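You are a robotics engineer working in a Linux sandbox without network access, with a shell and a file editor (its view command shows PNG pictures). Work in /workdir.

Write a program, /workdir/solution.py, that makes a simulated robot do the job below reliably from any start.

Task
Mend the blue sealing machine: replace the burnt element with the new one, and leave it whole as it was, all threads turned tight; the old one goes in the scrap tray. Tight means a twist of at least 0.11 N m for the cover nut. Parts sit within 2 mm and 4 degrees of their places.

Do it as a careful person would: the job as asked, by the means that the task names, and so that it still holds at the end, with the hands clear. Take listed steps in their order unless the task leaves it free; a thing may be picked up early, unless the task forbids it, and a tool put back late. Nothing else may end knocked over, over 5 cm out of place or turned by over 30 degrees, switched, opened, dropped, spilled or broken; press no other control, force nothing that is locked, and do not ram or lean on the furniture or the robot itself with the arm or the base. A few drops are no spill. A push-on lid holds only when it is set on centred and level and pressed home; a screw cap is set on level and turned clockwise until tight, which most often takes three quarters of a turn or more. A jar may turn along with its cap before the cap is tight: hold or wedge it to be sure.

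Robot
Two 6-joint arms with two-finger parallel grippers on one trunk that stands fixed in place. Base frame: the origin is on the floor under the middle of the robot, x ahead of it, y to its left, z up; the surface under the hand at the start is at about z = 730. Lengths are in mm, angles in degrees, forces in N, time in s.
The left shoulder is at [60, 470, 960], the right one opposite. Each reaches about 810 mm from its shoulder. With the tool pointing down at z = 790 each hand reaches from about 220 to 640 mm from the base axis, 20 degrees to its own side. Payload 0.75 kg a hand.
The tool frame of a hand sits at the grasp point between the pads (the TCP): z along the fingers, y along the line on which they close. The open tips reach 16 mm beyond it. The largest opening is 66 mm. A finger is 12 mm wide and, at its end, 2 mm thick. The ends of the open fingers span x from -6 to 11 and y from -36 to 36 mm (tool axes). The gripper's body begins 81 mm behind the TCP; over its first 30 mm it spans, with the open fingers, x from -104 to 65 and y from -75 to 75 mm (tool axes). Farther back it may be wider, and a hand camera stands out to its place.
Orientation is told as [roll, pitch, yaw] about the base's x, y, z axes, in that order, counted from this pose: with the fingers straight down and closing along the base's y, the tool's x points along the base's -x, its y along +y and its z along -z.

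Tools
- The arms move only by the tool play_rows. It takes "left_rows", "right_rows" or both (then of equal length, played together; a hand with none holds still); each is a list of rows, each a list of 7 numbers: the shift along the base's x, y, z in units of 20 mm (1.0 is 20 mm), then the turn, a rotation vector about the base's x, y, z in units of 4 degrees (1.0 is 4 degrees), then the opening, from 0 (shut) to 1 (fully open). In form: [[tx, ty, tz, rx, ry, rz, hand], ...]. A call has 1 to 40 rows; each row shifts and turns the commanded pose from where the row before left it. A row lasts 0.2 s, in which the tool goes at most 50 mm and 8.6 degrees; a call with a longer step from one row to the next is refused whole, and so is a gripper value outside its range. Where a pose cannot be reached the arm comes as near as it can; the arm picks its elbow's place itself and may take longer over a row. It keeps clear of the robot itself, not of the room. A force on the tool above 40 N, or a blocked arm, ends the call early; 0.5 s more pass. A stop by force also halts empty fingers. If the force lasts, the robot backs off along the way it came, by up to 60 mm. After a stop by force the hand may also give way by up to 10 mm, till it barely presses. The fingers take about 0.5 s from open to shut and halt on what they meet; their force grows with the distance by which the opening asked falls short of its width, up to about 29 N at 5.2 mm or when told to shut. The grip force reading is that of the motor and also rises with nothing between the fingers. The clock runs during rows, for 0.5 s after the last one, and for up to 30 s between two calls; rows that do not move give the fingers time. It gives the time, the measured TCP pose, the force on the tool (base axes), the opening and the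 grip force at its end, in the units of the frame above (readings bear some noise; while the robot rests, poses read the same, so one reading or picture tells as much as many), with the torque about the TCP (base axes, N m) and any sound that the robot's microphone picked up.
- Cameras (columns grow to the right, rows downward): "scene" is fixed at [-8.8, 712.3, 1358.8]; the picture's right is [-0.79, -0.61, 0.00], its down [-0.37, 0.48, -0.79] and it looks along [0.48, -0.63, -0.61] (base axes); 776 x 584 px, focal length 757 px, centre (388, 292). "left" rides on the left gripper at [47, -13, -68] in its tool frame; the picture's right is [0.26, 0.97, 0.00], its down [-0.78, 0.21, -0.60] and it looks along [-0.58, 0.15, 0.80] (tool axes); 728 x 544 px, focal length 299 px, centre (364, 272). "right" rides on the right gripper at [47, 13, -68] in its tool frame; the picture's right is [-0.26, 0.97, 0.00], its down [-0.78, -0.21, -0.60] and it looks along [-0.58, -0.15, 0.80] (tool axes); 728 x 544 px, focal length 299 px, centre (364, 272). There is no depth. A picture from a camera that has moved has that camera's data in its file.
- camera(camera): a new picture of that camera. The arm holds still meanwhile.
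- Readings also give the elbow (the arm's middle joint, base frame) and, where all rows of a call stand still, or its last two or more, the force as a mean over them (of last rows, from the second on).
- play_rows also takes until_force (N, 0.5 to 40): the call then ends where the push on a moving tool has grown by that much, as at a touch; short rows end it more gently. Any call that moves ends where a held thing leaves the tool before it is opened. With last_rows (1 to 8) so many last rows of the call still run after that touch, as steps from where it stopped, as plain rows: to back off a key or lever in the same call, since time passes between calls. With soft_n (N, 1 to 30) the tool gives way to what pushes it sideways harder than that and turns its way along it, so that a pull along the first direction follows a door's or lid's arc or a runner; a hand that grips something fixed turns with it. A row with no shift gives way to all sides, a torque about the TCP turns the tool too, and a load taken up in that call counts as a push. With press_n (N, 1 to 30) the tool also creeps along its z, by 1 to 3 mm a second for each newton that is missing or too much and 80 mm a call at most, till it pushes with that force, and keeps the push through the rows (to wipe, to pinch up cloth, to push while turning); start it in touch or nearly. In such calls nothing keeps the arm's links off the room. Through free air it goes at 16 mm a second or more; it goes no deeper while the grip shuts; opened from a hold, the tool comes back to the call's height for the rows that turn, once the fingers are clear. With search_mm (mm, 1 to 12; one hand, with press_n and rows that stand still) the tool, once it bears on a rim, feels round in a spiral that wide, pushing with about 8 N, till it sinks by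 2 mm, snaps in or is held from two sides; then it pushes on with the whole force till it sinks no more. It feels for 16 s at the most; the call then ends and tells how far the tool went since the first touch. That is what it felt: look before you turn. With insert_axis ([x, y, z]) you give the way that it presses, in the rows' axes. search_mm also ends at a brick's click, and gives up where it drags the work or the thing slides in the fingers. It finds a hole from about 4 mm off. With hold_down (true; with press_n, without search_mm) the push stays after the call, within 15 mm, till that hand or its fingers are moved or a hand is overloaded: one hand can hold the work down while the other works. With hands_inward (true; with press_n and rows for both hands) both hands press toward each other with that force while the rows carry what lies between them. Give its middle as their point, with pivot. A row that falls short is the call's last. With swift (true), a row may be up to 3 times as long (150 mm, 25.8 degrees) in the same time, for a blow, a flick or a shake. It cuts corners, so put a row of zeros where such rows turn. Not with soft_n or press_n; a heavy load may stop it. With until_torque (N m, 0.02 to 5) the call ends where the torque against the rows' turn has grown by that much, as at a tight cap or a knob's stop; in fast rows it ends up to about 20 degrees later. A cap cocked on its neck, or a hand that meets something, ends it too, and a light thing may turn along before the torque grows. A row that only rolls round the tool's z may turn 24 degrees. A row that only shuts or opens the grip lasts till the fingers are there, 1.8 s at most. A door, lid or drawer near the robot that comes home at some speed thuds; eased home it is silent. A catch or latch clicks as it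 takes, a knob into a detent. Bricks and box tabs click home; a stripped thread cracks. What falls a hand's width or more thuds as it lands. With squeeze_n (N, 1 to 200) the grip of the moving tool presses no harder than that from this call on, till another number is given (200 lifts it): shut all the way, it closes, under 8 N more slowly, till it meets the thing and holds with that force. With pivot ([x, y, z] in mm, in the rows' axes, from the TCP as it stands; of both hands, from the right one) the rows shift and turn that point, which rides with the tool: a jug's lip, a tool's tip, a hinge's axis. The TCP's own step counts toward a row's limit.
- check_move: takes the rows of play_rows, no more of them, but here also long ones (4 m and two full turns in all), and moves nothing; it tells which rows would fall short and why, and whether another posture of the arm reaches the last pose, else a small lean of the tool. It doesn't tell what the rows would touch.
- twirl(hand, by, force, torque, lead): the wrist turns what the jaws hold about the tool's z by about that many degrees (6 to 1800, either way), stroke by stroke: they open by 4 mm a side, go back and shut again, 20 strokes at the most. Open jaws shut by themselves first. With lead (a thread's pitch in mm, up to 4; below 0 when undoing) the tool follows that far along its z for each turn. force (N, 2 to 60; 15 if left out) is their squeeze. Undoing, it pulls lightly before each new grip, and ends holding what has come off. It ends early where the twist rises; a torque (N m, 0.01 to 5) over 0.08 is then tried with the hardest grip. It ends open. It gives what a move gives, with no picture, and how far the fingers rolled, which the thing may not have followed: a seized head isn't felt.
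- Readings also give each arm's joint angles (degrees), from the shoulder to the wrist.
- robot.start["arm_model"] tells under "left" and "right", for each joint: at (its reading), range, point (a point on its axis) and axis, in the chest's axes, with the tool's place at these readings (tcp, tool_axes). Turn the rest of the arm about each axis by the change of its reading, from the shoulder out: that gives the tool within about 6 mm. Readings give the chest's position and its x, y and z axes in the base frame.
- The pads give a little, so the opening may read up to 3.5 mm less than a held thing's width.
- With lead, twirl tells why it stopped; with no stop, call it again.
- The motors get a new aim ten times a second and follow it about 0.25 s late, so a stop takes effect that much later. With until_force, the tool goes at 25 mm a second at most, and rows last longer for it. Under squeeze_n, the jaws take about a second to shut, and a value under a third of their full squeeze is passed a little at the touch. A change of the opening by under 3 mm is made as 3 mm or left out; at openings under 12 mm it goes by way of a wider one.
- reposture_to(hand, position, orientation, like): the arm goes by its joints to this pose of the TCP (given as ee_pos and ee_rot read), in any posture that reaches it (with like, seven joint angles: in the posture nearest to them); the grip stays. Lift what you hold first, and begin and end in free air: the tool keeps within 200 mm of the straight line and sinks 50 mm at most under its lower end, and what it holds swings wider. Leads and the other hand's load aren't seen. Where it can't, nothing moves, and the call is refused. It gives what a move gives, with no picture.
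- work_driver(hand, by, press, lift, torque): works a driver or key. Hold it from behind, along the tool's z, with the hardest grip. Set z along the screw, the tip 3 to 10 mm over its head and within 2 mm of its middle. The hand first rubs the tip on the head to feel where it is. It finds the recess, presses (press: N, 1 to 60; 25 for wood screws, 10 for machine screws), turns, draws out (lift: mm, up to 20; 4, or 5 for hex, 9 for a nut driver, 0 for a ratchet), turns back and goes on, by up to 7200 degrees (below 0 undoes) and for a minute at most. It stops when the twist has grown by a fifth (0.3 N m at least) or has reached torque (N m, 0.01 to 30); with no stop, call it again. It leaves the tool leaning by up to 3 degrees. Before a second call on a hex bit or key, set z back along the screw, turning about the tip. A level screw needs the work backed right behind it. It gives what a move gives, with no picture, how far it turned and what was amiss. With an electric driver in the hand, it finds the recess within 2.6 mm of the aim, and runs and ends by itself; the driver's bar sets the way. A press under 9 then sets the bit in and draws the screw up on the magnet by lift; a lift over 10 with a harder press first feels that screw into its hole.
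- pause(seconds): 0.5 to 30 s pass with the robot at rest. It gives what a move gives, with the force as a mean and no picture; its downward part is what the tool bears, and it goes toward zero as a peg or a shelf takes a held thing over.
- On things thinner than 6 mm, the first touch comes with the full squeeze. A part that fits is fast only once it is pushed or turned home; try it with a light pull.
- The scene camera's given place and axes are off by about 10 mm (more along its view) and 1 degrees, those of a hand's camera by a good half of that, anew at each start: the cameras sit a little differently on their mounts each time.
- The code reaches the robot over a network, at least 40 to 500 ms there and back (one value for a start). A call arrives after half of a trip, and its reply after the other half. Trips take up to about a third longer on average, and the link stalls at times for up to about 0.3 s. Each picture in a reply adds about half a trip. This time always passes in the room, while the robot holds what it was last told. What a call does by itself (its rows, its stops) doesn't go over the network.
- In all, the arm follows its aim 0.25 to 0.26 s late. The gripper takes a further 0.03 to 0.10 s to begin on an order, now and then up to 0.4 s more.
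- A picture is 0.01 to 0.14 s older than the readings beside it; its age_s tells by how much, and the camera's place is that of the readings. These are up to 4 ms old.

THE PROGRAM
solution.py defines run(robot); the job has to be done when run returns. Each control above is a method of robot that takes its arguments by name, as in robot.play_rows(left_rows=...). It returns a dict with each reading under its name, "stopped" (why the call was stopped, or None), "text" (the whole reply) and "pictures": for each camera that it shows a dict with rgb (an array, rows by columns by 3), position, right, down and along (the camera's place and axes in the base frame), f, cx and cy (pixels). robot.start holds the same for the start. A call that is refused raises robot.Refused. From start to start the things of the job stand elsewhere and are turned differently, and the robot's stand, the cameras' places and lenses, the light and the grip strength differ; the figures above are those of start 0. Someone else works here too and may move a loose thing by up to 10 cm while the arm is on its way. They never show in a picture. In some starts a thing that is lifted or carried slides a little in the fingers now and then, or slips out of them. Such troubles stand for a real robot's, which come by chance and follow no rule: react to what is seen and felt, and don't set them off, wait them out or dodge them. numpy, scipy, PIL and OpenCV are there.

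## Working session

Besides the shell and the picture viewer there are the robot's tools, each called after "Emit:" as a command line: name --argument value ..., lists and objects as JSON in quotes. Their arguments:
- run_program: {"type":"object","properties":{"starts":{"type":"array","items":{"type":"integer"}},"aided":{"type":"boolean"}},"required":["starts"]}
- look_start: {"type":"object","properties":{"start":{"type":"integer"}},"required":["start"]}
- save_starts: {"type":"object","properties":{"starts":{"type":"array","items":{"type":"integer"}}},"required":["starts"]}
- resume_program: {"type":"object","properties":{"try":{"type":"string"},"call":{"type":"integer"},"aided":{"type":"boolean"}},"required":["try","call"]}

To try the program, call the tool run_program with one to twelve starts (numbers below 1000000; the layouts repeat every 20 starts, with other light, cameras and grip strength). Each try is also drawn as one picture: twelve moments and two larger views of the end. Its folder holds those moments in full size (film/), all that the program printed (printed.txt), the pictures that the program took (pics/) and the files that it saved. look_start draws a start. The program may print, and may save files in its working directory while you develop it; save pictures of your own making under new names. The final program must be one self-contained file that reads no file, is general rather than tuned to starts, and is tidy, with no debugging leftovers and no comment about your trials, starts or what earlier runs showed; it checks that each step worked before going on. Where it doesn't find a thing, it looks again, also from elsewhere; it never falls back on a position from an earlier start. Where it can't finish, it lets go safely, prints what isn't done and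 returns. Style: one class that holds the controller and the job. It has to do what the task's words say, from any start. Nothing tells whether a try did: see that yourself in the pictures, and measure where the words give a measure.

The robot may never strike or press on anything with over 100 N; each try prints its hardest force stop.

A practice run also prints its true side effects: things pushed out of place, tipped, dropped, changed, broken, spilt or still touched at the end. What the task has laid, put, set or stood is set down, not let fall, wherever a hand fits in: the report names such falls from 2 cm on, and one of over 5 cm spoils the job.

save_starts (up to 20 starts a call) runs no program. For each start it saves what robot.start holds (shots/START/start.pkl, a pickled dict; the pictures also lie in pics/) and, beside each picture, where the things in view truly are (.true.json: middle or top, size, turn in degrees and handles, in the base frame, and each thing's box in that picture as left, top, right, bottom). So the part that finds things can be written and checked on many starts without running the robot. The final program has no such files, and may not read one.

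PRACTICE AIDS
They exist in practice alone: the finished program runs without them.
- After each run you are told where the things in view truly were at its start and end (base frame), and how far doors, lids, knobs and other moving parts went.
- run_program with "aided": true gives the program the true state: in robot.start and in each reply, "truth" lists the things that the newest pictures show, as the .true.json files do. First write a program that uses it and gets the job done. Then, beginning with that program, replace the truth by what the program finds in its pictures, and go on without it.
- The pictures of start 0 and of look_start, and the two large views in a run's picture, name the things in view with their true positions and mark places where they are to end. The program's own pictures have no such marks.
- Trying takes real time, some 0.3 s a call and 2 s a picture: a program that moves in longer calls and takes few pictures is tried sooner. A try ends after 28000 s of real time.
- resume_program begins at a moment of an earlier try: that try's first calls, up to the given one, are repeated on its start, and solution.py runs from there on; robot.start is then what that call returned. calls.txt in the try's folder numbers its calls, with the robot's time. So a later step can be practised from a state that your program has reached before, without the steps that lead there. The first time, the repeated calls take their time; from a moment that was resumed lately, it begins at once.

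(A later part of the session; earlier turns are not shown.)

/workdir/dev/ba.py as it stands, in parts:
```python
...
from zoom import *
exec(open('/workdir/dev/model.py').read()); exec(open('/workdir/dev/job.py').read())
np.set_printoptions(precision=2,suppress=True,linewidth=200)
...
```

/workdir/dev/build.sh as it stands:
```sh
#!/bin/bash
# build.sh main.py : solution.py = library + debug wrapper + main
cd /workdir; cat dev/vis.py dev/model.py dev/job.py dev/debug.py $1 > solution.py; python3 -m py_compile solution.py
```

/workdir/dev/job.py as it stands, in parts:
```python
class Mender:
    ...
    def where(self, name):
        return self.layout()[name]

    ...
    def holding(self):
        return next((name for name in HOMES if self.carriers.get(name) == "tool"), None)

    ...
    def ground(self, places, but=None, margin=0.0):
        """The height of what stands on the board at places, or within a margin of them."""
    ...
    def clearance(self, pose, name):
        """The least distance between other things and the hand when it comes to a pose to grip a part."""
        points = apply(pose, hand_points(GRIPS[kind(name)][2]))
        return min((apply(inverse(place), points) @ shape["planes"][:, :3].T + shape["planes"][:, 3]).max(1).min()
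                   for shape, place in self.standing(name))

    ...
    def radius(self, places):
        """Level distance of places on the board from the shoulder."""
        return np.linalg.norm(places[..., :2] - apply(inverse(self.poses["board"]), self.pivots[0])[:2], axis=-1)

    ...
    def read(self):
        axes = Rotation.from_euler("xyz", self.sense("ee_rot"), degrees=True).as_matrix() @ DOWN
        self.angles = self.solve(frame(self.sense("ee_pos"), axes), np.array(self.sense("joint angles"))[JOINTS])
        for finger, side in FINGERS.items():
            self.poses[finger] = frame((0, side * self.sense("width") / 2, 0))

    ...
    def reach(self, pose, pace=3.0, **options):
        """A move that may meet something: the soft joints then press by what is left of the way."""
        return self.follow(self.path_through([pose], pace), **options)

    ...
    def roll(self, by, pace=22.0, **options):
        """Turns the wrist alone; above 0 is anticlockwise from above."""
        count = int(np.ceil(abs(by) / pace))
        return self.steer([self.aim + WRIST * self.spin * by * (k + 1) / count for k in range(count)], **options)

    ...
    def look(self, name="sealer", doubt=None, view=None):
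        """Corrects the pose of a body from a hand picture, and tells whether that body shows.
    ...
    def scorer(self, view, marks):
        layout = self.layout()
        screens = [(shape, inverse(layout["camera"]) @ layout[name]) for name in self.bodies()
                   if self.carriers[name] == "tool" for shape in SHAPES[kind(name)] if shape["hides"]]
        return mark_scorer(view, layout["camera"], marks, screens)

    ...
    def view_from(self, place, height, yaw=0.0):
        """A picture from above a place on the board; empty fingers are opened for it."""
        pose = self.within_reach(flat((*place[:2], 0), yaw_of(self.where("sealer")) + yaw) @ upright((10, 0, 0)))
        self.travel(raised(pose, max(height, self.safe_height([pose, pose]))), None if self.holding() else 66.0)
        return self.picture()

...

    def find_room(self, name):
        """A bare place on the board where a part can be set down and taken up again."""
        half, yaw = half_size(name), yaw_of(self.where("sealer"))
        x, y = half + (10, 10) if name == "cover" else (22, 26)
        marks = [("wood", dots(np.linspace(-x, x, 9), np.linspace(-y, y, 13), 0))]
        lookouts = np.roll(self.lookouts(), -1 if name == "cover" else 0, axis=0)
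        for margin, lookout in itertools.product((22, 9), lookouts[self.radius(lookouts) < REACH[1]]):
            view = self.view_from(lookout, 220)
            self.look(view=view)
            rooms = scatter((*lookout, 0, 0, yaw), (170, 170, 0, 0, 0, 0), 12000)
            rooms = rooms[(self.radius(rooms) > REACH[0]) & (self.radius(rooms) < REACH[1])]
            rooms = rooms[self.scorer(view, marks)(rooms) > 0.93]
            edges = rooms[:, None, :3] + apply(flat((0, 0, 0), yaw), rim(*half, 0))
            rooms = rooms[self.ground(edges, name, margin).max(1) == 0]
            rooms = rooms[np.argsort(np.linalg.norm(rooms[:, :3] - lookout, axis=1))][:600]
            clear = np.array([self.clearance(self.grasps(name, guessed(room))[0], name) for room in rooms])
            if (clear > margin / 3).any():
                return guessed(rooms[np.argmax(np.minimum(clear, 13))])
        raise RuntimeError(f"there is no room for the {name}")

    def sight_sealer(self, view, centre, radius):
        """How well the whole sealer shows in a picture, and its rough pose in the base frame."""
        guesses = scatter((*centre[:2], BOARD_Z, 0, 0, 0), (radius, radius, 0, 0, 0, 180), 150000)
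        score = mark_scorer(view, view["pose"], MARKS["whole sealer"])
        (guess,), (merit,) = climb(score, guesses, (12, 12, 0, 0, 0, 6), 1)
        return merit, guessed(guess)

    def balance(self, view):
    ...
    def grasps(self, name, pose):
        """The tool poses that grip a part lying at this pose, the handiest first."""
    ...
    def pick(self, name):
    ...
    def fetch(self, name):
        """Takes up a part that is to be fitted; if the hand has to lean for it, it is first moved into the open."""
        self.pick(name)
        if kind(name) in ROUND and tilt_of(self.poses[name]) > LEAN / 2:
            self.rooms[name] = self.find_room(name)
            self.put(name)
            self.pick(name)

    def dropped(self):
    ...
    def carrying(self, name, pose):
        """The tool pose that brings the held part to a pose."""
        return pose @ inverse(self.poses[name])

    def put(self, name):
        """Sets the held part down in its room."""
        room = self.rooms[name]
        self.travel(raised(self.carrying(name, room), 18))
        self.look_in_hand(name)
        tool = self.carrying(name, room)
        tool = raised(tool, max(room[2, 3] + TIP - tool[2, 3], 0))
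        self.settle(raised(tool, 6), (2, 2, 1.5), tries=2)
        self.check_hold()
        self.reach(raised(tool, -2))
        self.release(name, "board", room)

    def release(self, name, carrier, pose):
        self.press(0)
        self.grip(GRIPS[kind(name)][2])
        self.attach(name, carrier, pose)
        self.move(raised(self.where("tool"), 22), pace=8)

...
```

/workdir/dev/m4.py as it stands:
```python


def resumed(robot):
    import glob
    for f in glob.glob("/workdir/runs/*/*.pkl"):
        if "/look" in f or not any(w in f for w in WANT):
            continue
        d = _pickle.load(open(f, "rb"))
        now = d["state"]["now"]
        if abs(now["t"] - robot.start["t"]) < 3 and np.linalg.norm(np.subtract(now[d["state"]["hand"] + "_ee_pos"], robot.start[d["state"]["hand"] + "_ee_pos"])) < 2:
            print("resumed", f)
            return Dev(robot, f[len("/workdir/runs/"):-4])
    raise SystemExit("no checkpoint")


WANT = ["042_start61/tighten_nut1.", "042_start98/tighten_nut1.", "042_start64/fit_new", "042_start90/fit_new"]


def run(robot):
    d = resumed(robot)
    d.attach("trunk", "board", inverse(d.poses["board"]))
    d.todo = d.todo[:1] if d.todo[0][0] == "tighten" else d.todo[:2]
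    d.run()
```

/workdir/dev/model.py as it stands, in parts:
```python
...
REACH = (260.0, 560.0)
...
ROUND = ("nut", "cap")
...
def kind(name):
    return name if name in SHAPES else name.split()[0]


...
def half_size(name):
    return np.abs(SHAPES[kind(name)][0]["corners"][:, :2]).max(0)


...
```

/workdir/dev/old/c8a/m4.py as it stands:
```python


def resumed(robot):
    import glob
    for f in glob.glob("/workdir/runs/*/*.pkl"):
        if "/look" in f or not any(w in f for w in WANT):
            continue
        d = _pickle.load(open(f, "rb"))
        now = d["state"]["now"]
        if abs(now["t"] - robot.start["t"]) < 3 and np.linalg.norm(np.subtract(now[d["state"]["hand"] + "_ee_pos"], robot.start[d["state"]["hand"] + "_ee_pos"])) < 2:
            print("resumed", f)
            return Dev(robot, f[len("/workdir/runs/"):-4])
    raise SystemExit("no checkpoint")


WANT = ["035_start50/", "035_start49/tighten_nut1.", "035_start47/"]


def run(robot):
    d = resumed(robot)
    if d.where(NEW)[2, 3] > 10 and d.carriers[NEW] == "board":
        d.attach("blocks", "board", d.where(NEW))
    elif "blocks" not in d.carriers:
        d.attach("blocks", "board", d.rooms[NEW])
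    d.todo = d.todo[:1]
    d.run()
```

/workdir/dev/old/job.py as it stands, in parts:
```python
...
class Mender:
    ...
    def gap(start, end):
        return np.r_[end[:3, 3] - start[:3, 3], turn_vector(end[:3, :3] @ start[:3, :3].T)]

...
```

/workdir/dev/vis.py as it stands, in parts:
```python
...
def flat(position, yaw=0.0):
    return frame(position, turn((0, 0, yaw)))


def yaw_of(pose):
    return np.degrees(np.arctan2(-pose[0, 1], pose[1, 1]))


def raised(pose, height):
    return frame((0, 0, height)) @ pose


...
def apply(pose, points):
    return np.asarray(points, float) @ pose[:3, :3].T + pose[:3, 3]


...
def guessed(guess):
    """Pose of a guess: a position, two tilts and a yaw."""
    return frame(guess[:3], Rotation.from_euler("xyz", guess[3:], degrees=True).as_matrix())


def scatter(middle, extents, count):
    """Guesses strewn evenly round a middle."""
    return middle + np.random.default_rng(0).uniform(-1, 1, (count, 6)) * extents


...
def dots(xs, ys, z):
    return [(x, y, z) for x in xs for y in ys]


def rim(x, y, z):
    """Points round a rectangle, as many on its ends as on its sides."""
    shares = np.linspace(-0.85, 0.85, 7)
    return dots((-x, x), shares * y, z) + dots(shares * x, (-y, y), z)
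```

```bash
cd /workdir; sed -n '1,/checkpoint mishap8/p' runs/043_start61/log.txt | sed -E 's/ M=\[[^]]*\]//; s/ lag=.*//' | cut -c1-210 | head -75
```

```text
      . [562] t=1124.0 p=[-159.23  -10.42  150.95] yaw=0.5 tilt=[ 0.38 -0.46] F=[5.2, -5.3, -0.8] w=65.9 g=0.1
look 122 [563] board:0.91/229[ 0.68 -0.13 -0.21] sealer:0.91/179[-0.47 -2.43 -0.16] cover:0.91/59[0.16 0.05 0.08] nut 2:0.89/49[0.32 0.41 0.08]
      . [565] t=1138.7 p=[-157.32   -8.31   42.94] yaw=179.5 tilt=[-21.56   0.81] F=[0.1, -0.6, 3.3] w=31.7 g=0.1
look 123 [566] board:0.93/76[-0.02 -0.    0.06] sealer:0.00/0[0. 0. 0.] cover:0.00/0[0. 0. 0.] nut 2:0.93/76[ 1.1   0.71 -0.  ]
      . [567] t=1140.3 p=[-160.8    -6.93   33.07] yaw=180.0 tilt=[-21.8    0.63] F=[0.9, -1.7, 3.6] w=31.7 g=0.0
      . [568] t=1141.7 p=[-160.45   -7.34   33.37] yaw=-179.8 tilt=[-21.7    0.03] F=[3.3, -4.1, -4.7] w=31.7 g=0.2
      . [569] t=1143.0 p=[-160.33   -7.36   35.68] yaw=-179.9 tilt=[-21.6    0.02] F=[-0.3, 0.4, -5.0] w=31.7 g=0.0
look 124 [570] board:0.92/78[-0.06 -0.02  0.02] sealer:0.00/0[0. 0. 0.] cover:0.00/0[0. 0. 0.] nut 2:0.92/78[-0.47  0.05 -0.  ]
      . [571] t=1144.7 p=[-165.06   -6.27   20.91] yaw=-179.6 tilt=[-21.76  -0.21] F=[0.5, 0.2, 3.4] w=31.7 g=0.0
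      . [572] t=1146.0 p=[-165.85   -7.72   22.13] yaw=179.9 tilt=[-21.39   0.21] F=[-0.1, 1.5, -5.1] w=31.7 g=0.0
look 125 [573] board:0.96/79[-0.15 -0.01 -0.  ] sealer:0.00/0[0. 0. 0.] cover:0.00/0[0. 0. 0.] nut 2:0.96/79[ 0.15 -0.36 -0.01]
      . [574] t=1148.1 p=[-165.85   -8.33   22.8 ] yaw=179.6 tilt=[-21.32   0.32] F=[0.0, 1.7, 0.2] w=20.5 g=24.7
      . [575] t=1151.0 p=[-164.95   -8.21   39.13] yaw=179.7 tilt=[-21.19   0.34] F=[3.3, -2.4, -5.7] w=20.5 g=25.0
      . [577] t=1164.7 p=[-154.37   32.44  221.41] yaw=-0.1 tilt=[ 0.42 -1.02] F=[2.0, -4.3, 0.1] w=20.5 g=25.3
look 126 [578] board:0.90/75[ 0.86 -0.15 -0.03] sealer:0.90/75[-0.43 -2.02  0.13] cover:0.98/14[-0.05  0.15  0.  ]
   [579] left hand out of reach, approached as far as the arm can: row 22 (row 22: the arm would meet the robot's body; short by 7.0 mm and 1.0 degrees)
      . [579] t=1170.8 p=[-121.73    8.25   48.96] yaw=1.4 tilt=[21.81 -0.29] F=[0.7, -2.0, 2.9] w=20.5 g=25.5
look 127 [580] board:0.67/60[-2.41 -0.03  0.08] sealer:0.67/60[-1.98 -0.91  0.11] cover:1.00/13[-0.12 -0.    0.02] nut 2:0.73/62[ 0.43 -0.15 -0.05]
   [581] left hand out of reach, approached as far as the arm can: row 1 (row 1: the arm would meet the robot's body; short by 12.0 mm and 1.0 degrees)
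      . [581] t=1172.2 p=[-121.92    8.55   51.79] yaw=1.4 tilt=[21.9  -0.34] F=[1.0, -0.9, 3.9] w=20.5 g=25.2
   [582] left hand out of reach, approached as far as the arm can: row 1 (row 1: the arm would meet the robot's body; short by 12.0 mm and 1.0 degrees)
      . [582] t=1173.1 p=[-122.02    8.66   51.79] yaw=1.4 tilt=[21.9  -0.34] F=[1.9, -1.1, 3.6] w=20.5 g=25.3
   [583] left hand out of reach, approached as far as the arm can: row 5 (row 5: the arm would meet the robot's body; short by 3.0 mm and 0.0 degrees)
      . [583] t=1174.8 p=[-122.61    9.29   50.26] yaw=1.4 tilt=[21.8  -0.25] F=[1.0, 0.3, 0.7] w=20.5 g=25.1
      . [584] t=1176.2 p=[-124.26   15.24   78.96] yaw=2.9 tilt=[21.92  0.17] F=[2.1, -5.3, -5.1] w=20.5 g=24.7
      . [585] t=1178.0 p=[-124.38   15.15   78.96] yaw=2.9 tilt=[21.92  0.07] F=[1.5, -1.3, -1.5] w=31.7 g=0.0
      . [586] t=1180.0 p=[-120.59   16.88  106.4 ] yaw=3.2 tilt=[23.08  0.4 ] F=[-0.6, 0.2, -5.1] w=31.7 g=0.1
      . [587] t=1181.7 p=[-119.4    17.64  149.22] yaw=3.5 tilt=[23.73 -0.18] F=[0.5, -0.7, -4.5] w=31.7 g=0.0
      . [588] t=1186.9 p=[-107.09    4.14  147.  ] yaw=0.1 tilt=[-0.07 -0.37] F=[-5.5, 3.4, 0.4] w=65.5 g=0.1
look 128 [589] board:0.77/215[ 0.55 -0.17 -0.18] sealer:0.91/166[-0.09  0.19 -0.09] cover:0.99/67[0.   0.26 0.02] nut 2:0.27/49[ 3.61 -5.76 -0.01]
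spot 129 [589] nut 2 in board of 2 0.46 [-117.32   -8.38   -1.18] yaw -0.0 tilt 0.0
      . [590] t=1190.2 p=[-106.5     6.57  223.41] yaw=0.5 tilt=[ 0.19 -0.37] F=[0.0, 1.8, -3.9] w=65.5 g=0.1
spot 130 [591] nut 2 in board of 2 0.46 [-117.49   -8.28   -0.37] yaw -0.0 tilt 0.0
      . [592] t=1193.7 p=[-99.62  -3.1  147.32] yaw=0.2 tilt=[ 0.25 -0.08] F=[1.9, 0.0, 2.9] w=65.5 g=0.1
look 131 [593] board:0.78/222[ 0.6  -0.12 -0.2 ] sealer:0.88/171[ 0.21  0.22 -0.14] cover:0.98/68[-0.03  0.27 -0.03] nut 2:0.47/50[ 4.01 -9.41 -0.01]
      . [594] t=1197.3 p=[-113.07   -4.54   45.41] yaw=-0.3 tilt=[-0.23  0.08] F=[1.3, 0.1, 3.9] w=31.7 g=0.0
look 132 [595] board:0.42/105[-0.3  -0.09 -0.21] sealer:0.68/32[-0.57 -0.25  0.47] cover:0.31/14[0.13 0.   0.01] nut 2:0.31/74[ 0.22 -0.31 -0.05]
== MISHAP tighten ('nut 2',) RuntimeError('the nut 2 is not where it was') approach <- pick <- fetch <- tighten <- wrapped
   truth new(376,242,805;-88;0) cover(376,241,803;-88;0) cap(372,329,815;-88;0) cap(379,154,815;-89;0) nut(346,282,807;118;0) nut(262,235,751;6;90) old(261,69,746;-90;0) sealer(371,241,794;-88;0) tray(261,70,75
== checkpoint mishap1 595 1197.3
      . [596] t=1199.0 p=[-113.43   -4.53   45.52] yaw=-0.2 tilt=[-0.03 -0.06] F=[2.6, -1.0, -2.3] w=31.7 g=0.0
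      . [597] t=1203.0 p=[-113.48   -4.16  147.78] yaw=0.2 tilt=[ 0.47 -0.43] F=[0.8, 0.9, -4.6] w=31.7 g=0.0
      . [598] t=1204.9 p=[-105.27   -6.33  146.17] yaw=-0.0 tilt=[-0.14 -0.31] F=[-4.3, 3.3, -0.6] w=65.5 g=0.1
look 133 [599] board:0.82/226[ 0.33 -0.16 -0.21] sealer:0.93/177[-0.04  0.2  -0.08] cover:0.98/73[-0.06  0.15  0.  ] nut 2:0.45/49[-0.08 -0.42 -0.01]
spot 134 [599] nut 2 in board of 2 0.44 [-117.28   -8.44   -1.43] yaw 0.0 tilt 0.0
      . [600] t=1208.3 p=[-101.6    -3.59  223.41] yaw=0.1 tilt=[ 0.19 -0.27] F=[-1.2, -1.0, -5.6] w=65.5 g=0.1
spot 135 [601] nut 2 in board of 2 0.44 [-117.2    -8.38    0.16] yaw -0.0 tilt 0.0
      . [602] t=1211.9 p=[-100.49   -4.89  147.41] yaw=0.2 tilt=[ 0.26 -0.09] F=[1.6, -0.2, 2.4] w=65.5 g=0.1
look 136 [603] board:0.79/221[ 0.74 -0.18 -0.21] sealer:0.88/171[-0.05 -0.03 -0.11] cover:0.98/69[0.01 0.3  0.01] nut 2:0.47/50[-0.08 -0.41 -0.01]
      . [604] t=1219.2 p=[-113.14   -4.85   47.06] yaw=-90.4 tilt=[-0.53  0.14] F=[0.1, -1.1, 3.5] w=31.7 g=0.0
look 137 [605] board:0.43/82[0.05 0.02 0.03] sealer:0.00/8[0. 0. 0.] cover:0.00/0[0. 0. 0.] nut 2:0.48/74[-0.9  -0.23  0.  ]
      . [606] t=1221.0 p=[-111.81   -5.13   34.07] yaw=-90.2 tilt=[ 0.05 -0.01] F=[0.1, -1.6, 4.1] w=31.7 g=0.0
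      . [607] t=1222.3 p=[-112.4    -3.13   34.55] yaw=-89.7 tilt=[-0.45  0.18] F=[0.7, -2.6, -5.3] w=31.7 g=0.1
      . [608] t=1223.6 p=[-111.57   -4.7    36.98] yaw=-89.7 tilt=[-0.03 -0.3 ] F=[4.6, -4.6, -4.5] w=31.7 g=0.1
look 138 [609] board:0.40/101[-0.16  0.02 -0.04] sealer:0.28/26[-0.48 -0.35 -0.14] cover:0.00/0[0. 0. 0.] nut 2:0.44/75[-0.01 -0.12 -0.02]
== MISHAP tighten ('nut 2',) RuntimeError('the nut 2 is not where it was') approach <- pick <- fetch <- tighten <- wrapped
   truth new(376,242,805;-88;0) cover(376,241,803;-88;0) cap(372,329,815;-88;0) cap(379,154,815;-89;0) nut(346,282,807;118;0) nut(262,235,751;6;90) old(261,69,746;-90;0) sealer(371,241,794;-88;0) tray(261,70,75
== checkpoint mishap2 609 1223.6
      . [610] t=1225.4 p=[-111.28   -5.04   37.18] yaw=-89.6 tilt=[ 0.05 -0.48] F=[-1.0, -0.5, -0.3] w=31.7 g=0.0
      . [611] t=1229.8 p=[-110.95   -3.01  145.36] yaw=-89.3 tilt=[ 0.27 -0.33] F=[-0.7, 0.5, -5.1] w=31.7 g=0.1
      . [612] t=1235.5 p=[-104.07   -4.16  145.49] yaw=0.4 tilt=[-0.15  0.09] F=[-4.3, 4.1, 0.1] w=65.5 g=0.1
look 139 [613] board:0.81/219[ 0.18 -0.21 -0.14] sealer:0.91/169[-0.14 -0.04 -0.08] cover:0.98/70[-0.07  0.28  0.02] nut 2:0.46/50[ 0.81  0.03 -0.01]
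      . [614] t=1242.8 p=[-110.51   -7.2    47.98] yaw=89.8 tilt=[-0.05 -0.22] F=[0.2, -2.0, 3.5] w=31.7 g=0.1
look 140 [615] board:0.52/74[0.76 0.   0.08] sealer:0.00/0[0. 0. 0.] cover:0.00/0[0. 0. 0.] nut 2:0.52/74[-0.13 -0.2   0.05]
      . [616] t=1244.5 p=[-111.45   -3.34   34.15] yaw=90.0 tilt=[0.11 0.31] F=[0.5, -1.5, 2.6] w=31.7 g=0.1
      . [617] t=1245.9 p=[-110.69   -4.66   35.75] yaw=90.0 tilt=[0.12 0.12] F=[-1.3, 0.5, -4.1] w=31.7 g=0.1
look 141 [618] board:0.48/75[0.41 0.02 0.06] sealer:0.00/0[0. 0. 0.] cover:0.00/0[0. 0. 0.] nut 2:0.48/75[-0.16  0.37  0.03]
      . [619] t=1247.5 p=[-112.06   -3.78   21.09] yaw=90.0 tilt=[ 0.15 -0.24] F=[0.6, -1.2, 2.6] w=31.7 g=0.0
look 142 [620] board:0.46/78[0.75 0.   0.06] sealer:0.00/0[0. 0. 0.] cover:0.00/0[0. 0. 0.] nut 2:0.46/78[-0.21  0.07  0.05]
      . [621] t=1249.5 p=[-113.01   -2.72   19.43] yaw=90.0 tilt=[-0.16  0.07] F=[-1.0, 2.0, 2.3] w=20.9 g=25.4
      . [622] t=1252.4 p=[-113.81   -1.31   36.41] yaw=89.9 tilt=[-0.31  0.51] F=[-0.3, 0.5, -4.9] w=20.9 g=24.6
      . [623] t=1260.6 p=[ 26.65 -42.79 100.47] yaw=-0.3 tilt=[-0.08 -0.08] F=[0.0, -2.2, 2.4] w=20.9 g=25.5
look 143 [624] board:0.89/269[-0.68  0.1  -0.23] sealer:0.89/269[ 0.43  1.48 -0.  ] cover:0.99/125[ 0.04  0.5  -0.06] nut 2:0.37/63[-1.56 -0.07 -1.52]
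spot 144 [624] nut 2 in tool of 1 0.44 [ 23.51 -41.68  78.44] yaw 2.0 tilt 0.6
      . [625] t=1262.5 p=[ 26.84 -42.25  94.16] yaw=-0.4 tilt=[-0.28  0.23] F=[-0.9, -0.8, 10.0] w=20.9 g=24.8
```

```bash
cd /workdir; python3 - <<'EOF'
p='/workdir/dev/job.py'; s=open(p).read()
old=s[s.index('    def find_room(self'):s.index('    def sight_sealer(')]
new='''    def find_room(self, name):
        """A bare place on the board where a part can be set down and taken up again."""
        half, held = half_size(name), self.holding() == name
        yaw = yaw_of(self.where(name if held and kind(name) in ROUND else "sealer"))
        x, y = np.maximum(half + 10, (22, 26))
        marks = [("wood", dots(np.linspace(-x, x, 9), np.linspace(-y, y, 13), 0))]

        def leeway(room):
            tools = [self.grasps(name, room)[0], *([self.carrying(name, room)] if held else [])]
            return min(13, *(self.clearance(tool, name) for tool in tools))

        lookouts = np.roll(self.lookouts(), 0 if kind(name) in ROUND else -1, axis=0)
        for margin, lookout in itertools.product((22, 9), lookouts[self.radius(lookouts) < REACH[1]]):
            view = self.view_from(lookout, 220)
            self.look(view=view)
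            rooms = scatter((*lookout, 0, 0, yaw), (170, 170, 0, 0, 0, 0), 12000)
            rooms = rooms[(self.radius(rooms) > REACH[0]) & (self.radius(rooms) < REACH[1])]
            rooms = rooms[self.scorer(view, marks)(rooms) > 0.93]
            edges = rooms[:, None, :3] + apply(flat((0, 0, 0), yaw), rim(*half, 0))
            rooms = rooms[self.ground(edges, name, margin).max(1) == 0]
            rooms = rooms[np.argsort(np.linalg.norm(rooms[:, :3] - lookout, axis=1))][:600]
            leeways = [leeway(guessed(room)) for room in rooms]
            if max(leeways, default=0) > margin / 3:
                return guessed(rooms[np.argmax(leeways)])
        raise RuntimeError(f"there is no room for the {name}")

'''
s=s.replace(old,new)
s=s.replace('''            self.rooms[name] = self.find_room(name)
            self.put(name)
            self.pick(name)
''','''            self.rooms[name] = self.find_room(name)
            self.put(name)
            self.pick(name)
''')
s=s.replace('''        """Sets the held part down in its room."""
        room = self.rooms[name]
''','''        """Sets the held part down in its room; a room where that fails is given up."""
        room = self.rooms.pop(name) if name in self.rooms else self.find_room(name)
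''')
s=s.replace('''        self.reach(raised(tool, -2))
        self.release(name, "board", room)
''','''        self.reach(raised(tool, -2))
        if gap(tool, self.where("tool"))[2] > 8:
            raise RuntimeError(f"the {name} does not come down")
        self.rooms[name] = room
        self.release(name, "board", room)
''')
open(p,'w').write(s)
EOF
bash dev/build.sh dev/m4.py
```

```text
(no output)
```

Emit:
resume_program --try "042_start61" --call 561 --aided true

```text
start 61: the program ran to its end; ended at 1464 s after 155 calls; force stops 0; side effects: none; picture: runs/045_start61/film.png
truly, at the start (base frame, mm): new element middle [265.0, 350.0, 756.0], turned -90.0 degrees; non-stick cover middle [380.0, 240.0, 803.0], turned -90.0 degrees; terminal cap middle [380.0, 328.0, 815.0], turned -90.0 degrees; terminal cap middle [380.0, 152.0, 815.0], turned -90.0 degrees; cover nut middle [352.0, 282.0, 807.0], turned -90.0 degrees; cover nut middle [408.0, 198.0, 807.0], turned -90.0 degrees; burnt element middle [380.0, 240.0, 805.0], turned -90.0 degrees; scrap tray top [260.0, 70.0, 744.0], turned -90.0 degrees; sealing machine arm middle [380.0, -12.0, 843.0], turned to 178.0 degrees (shut 0.0, open 178.0); scrap tray middle [260.0, 70.0, 751.0], turned -90.0 degrees; sealer repair work board middle [305.0, 220.0, 742.0], turned -90.0 degrees; blue sealing machine middle [376.0, 240.0, 794.0], turned -90.0 degrees; sealer repair leaflet middle [628.0, 285.0, 863.0], turned -96.0 degrees
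truly, at the end (base frame, mm): new element middle [375.0, 243.0, 805.0], turned -88.0 degrees; non-stick cover middle [376.0, 242.0, 803.0], turned -87.0 degrees; terminal cap middle [371.0, 330.0, 815.0], turned -88.0 degrees; terminal cap middle [378.0, 155.0, 815.0], turned -88.0 degrees; cover nut middle [345.0, 283.0, 807.0], turned 119.0 degrees; cover nut middle [405.0, 202.0, 807.0], turned 126.0 degrees; burnt element middle [261.0, 69.0, 746.0], turned -90.0 degrees; scrap tray top [261.0, 70.0, 744.0], turned -90.0 degrees; blue sealing machine middle [370.0, 242.0, 794.0], turned -88.0 degrees; sealer repair work board middle [305.0, 220.0, 742.0], turned -90.0 degrees; sealing machine arm middle [385.0, -10.0, 843.0], turned to 178.0 degrees (shut 0.0, open 178.0); scrap tray middle [261.0, 70.0, 751.0], turned -90.0 degrees; sealer repair leaflet middle [628.0, 285.0, 863.0], turned -96.0 degrees
truly, parts that move: sealing machine arm turns from 0 (shut) to 178 (open) degrees: 178 at the start, 178 to 178 on the way, 178 at the end
resumed /workdir/runs/042_start61/tighten_nut1.pkl
The sealer is mended.
```

```bash
cd /workdir && mkdir -p dev/old/c10a && cp dev/*.py dev/old/c10a/ && bash dev/build.sh dev/m0.py && wc -l dev/*.py solution.py && cat dev/build.sh dev/m0.py
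```

```text
    15 dev/ba.py
    39 dev/ba1.py
    21 dev/base0.py
     9 dev/crop.py
   151 dev/debug.py
    63 dev/fingerfit.py
   903 dev/job.py
    23 dev/kin.py
    37 dev/lk.py
     4 dev/m0.py
    18 dev/m1.py
     3 dev/m2.py
    27 dev/m3.py
    23 dev/m4.py
   143 dev/model.py
     9 dev/mont.py
    21 dev/summ.py
    65 dev/tools.py
   344 dev/vis.py
    27 dev/zoom.py
  1545 solution.py
  3490 total
#!/bin/bash
# build.sh main.py : solution.py = library + debug wrapper + main
cd /workdir; cat dev/vis.py dev/model.py dev/job.py dev/debug.py $1 > solution.py; python3 -m py_compile solution.py


def run(robot):
    Dev(robot).run()
```

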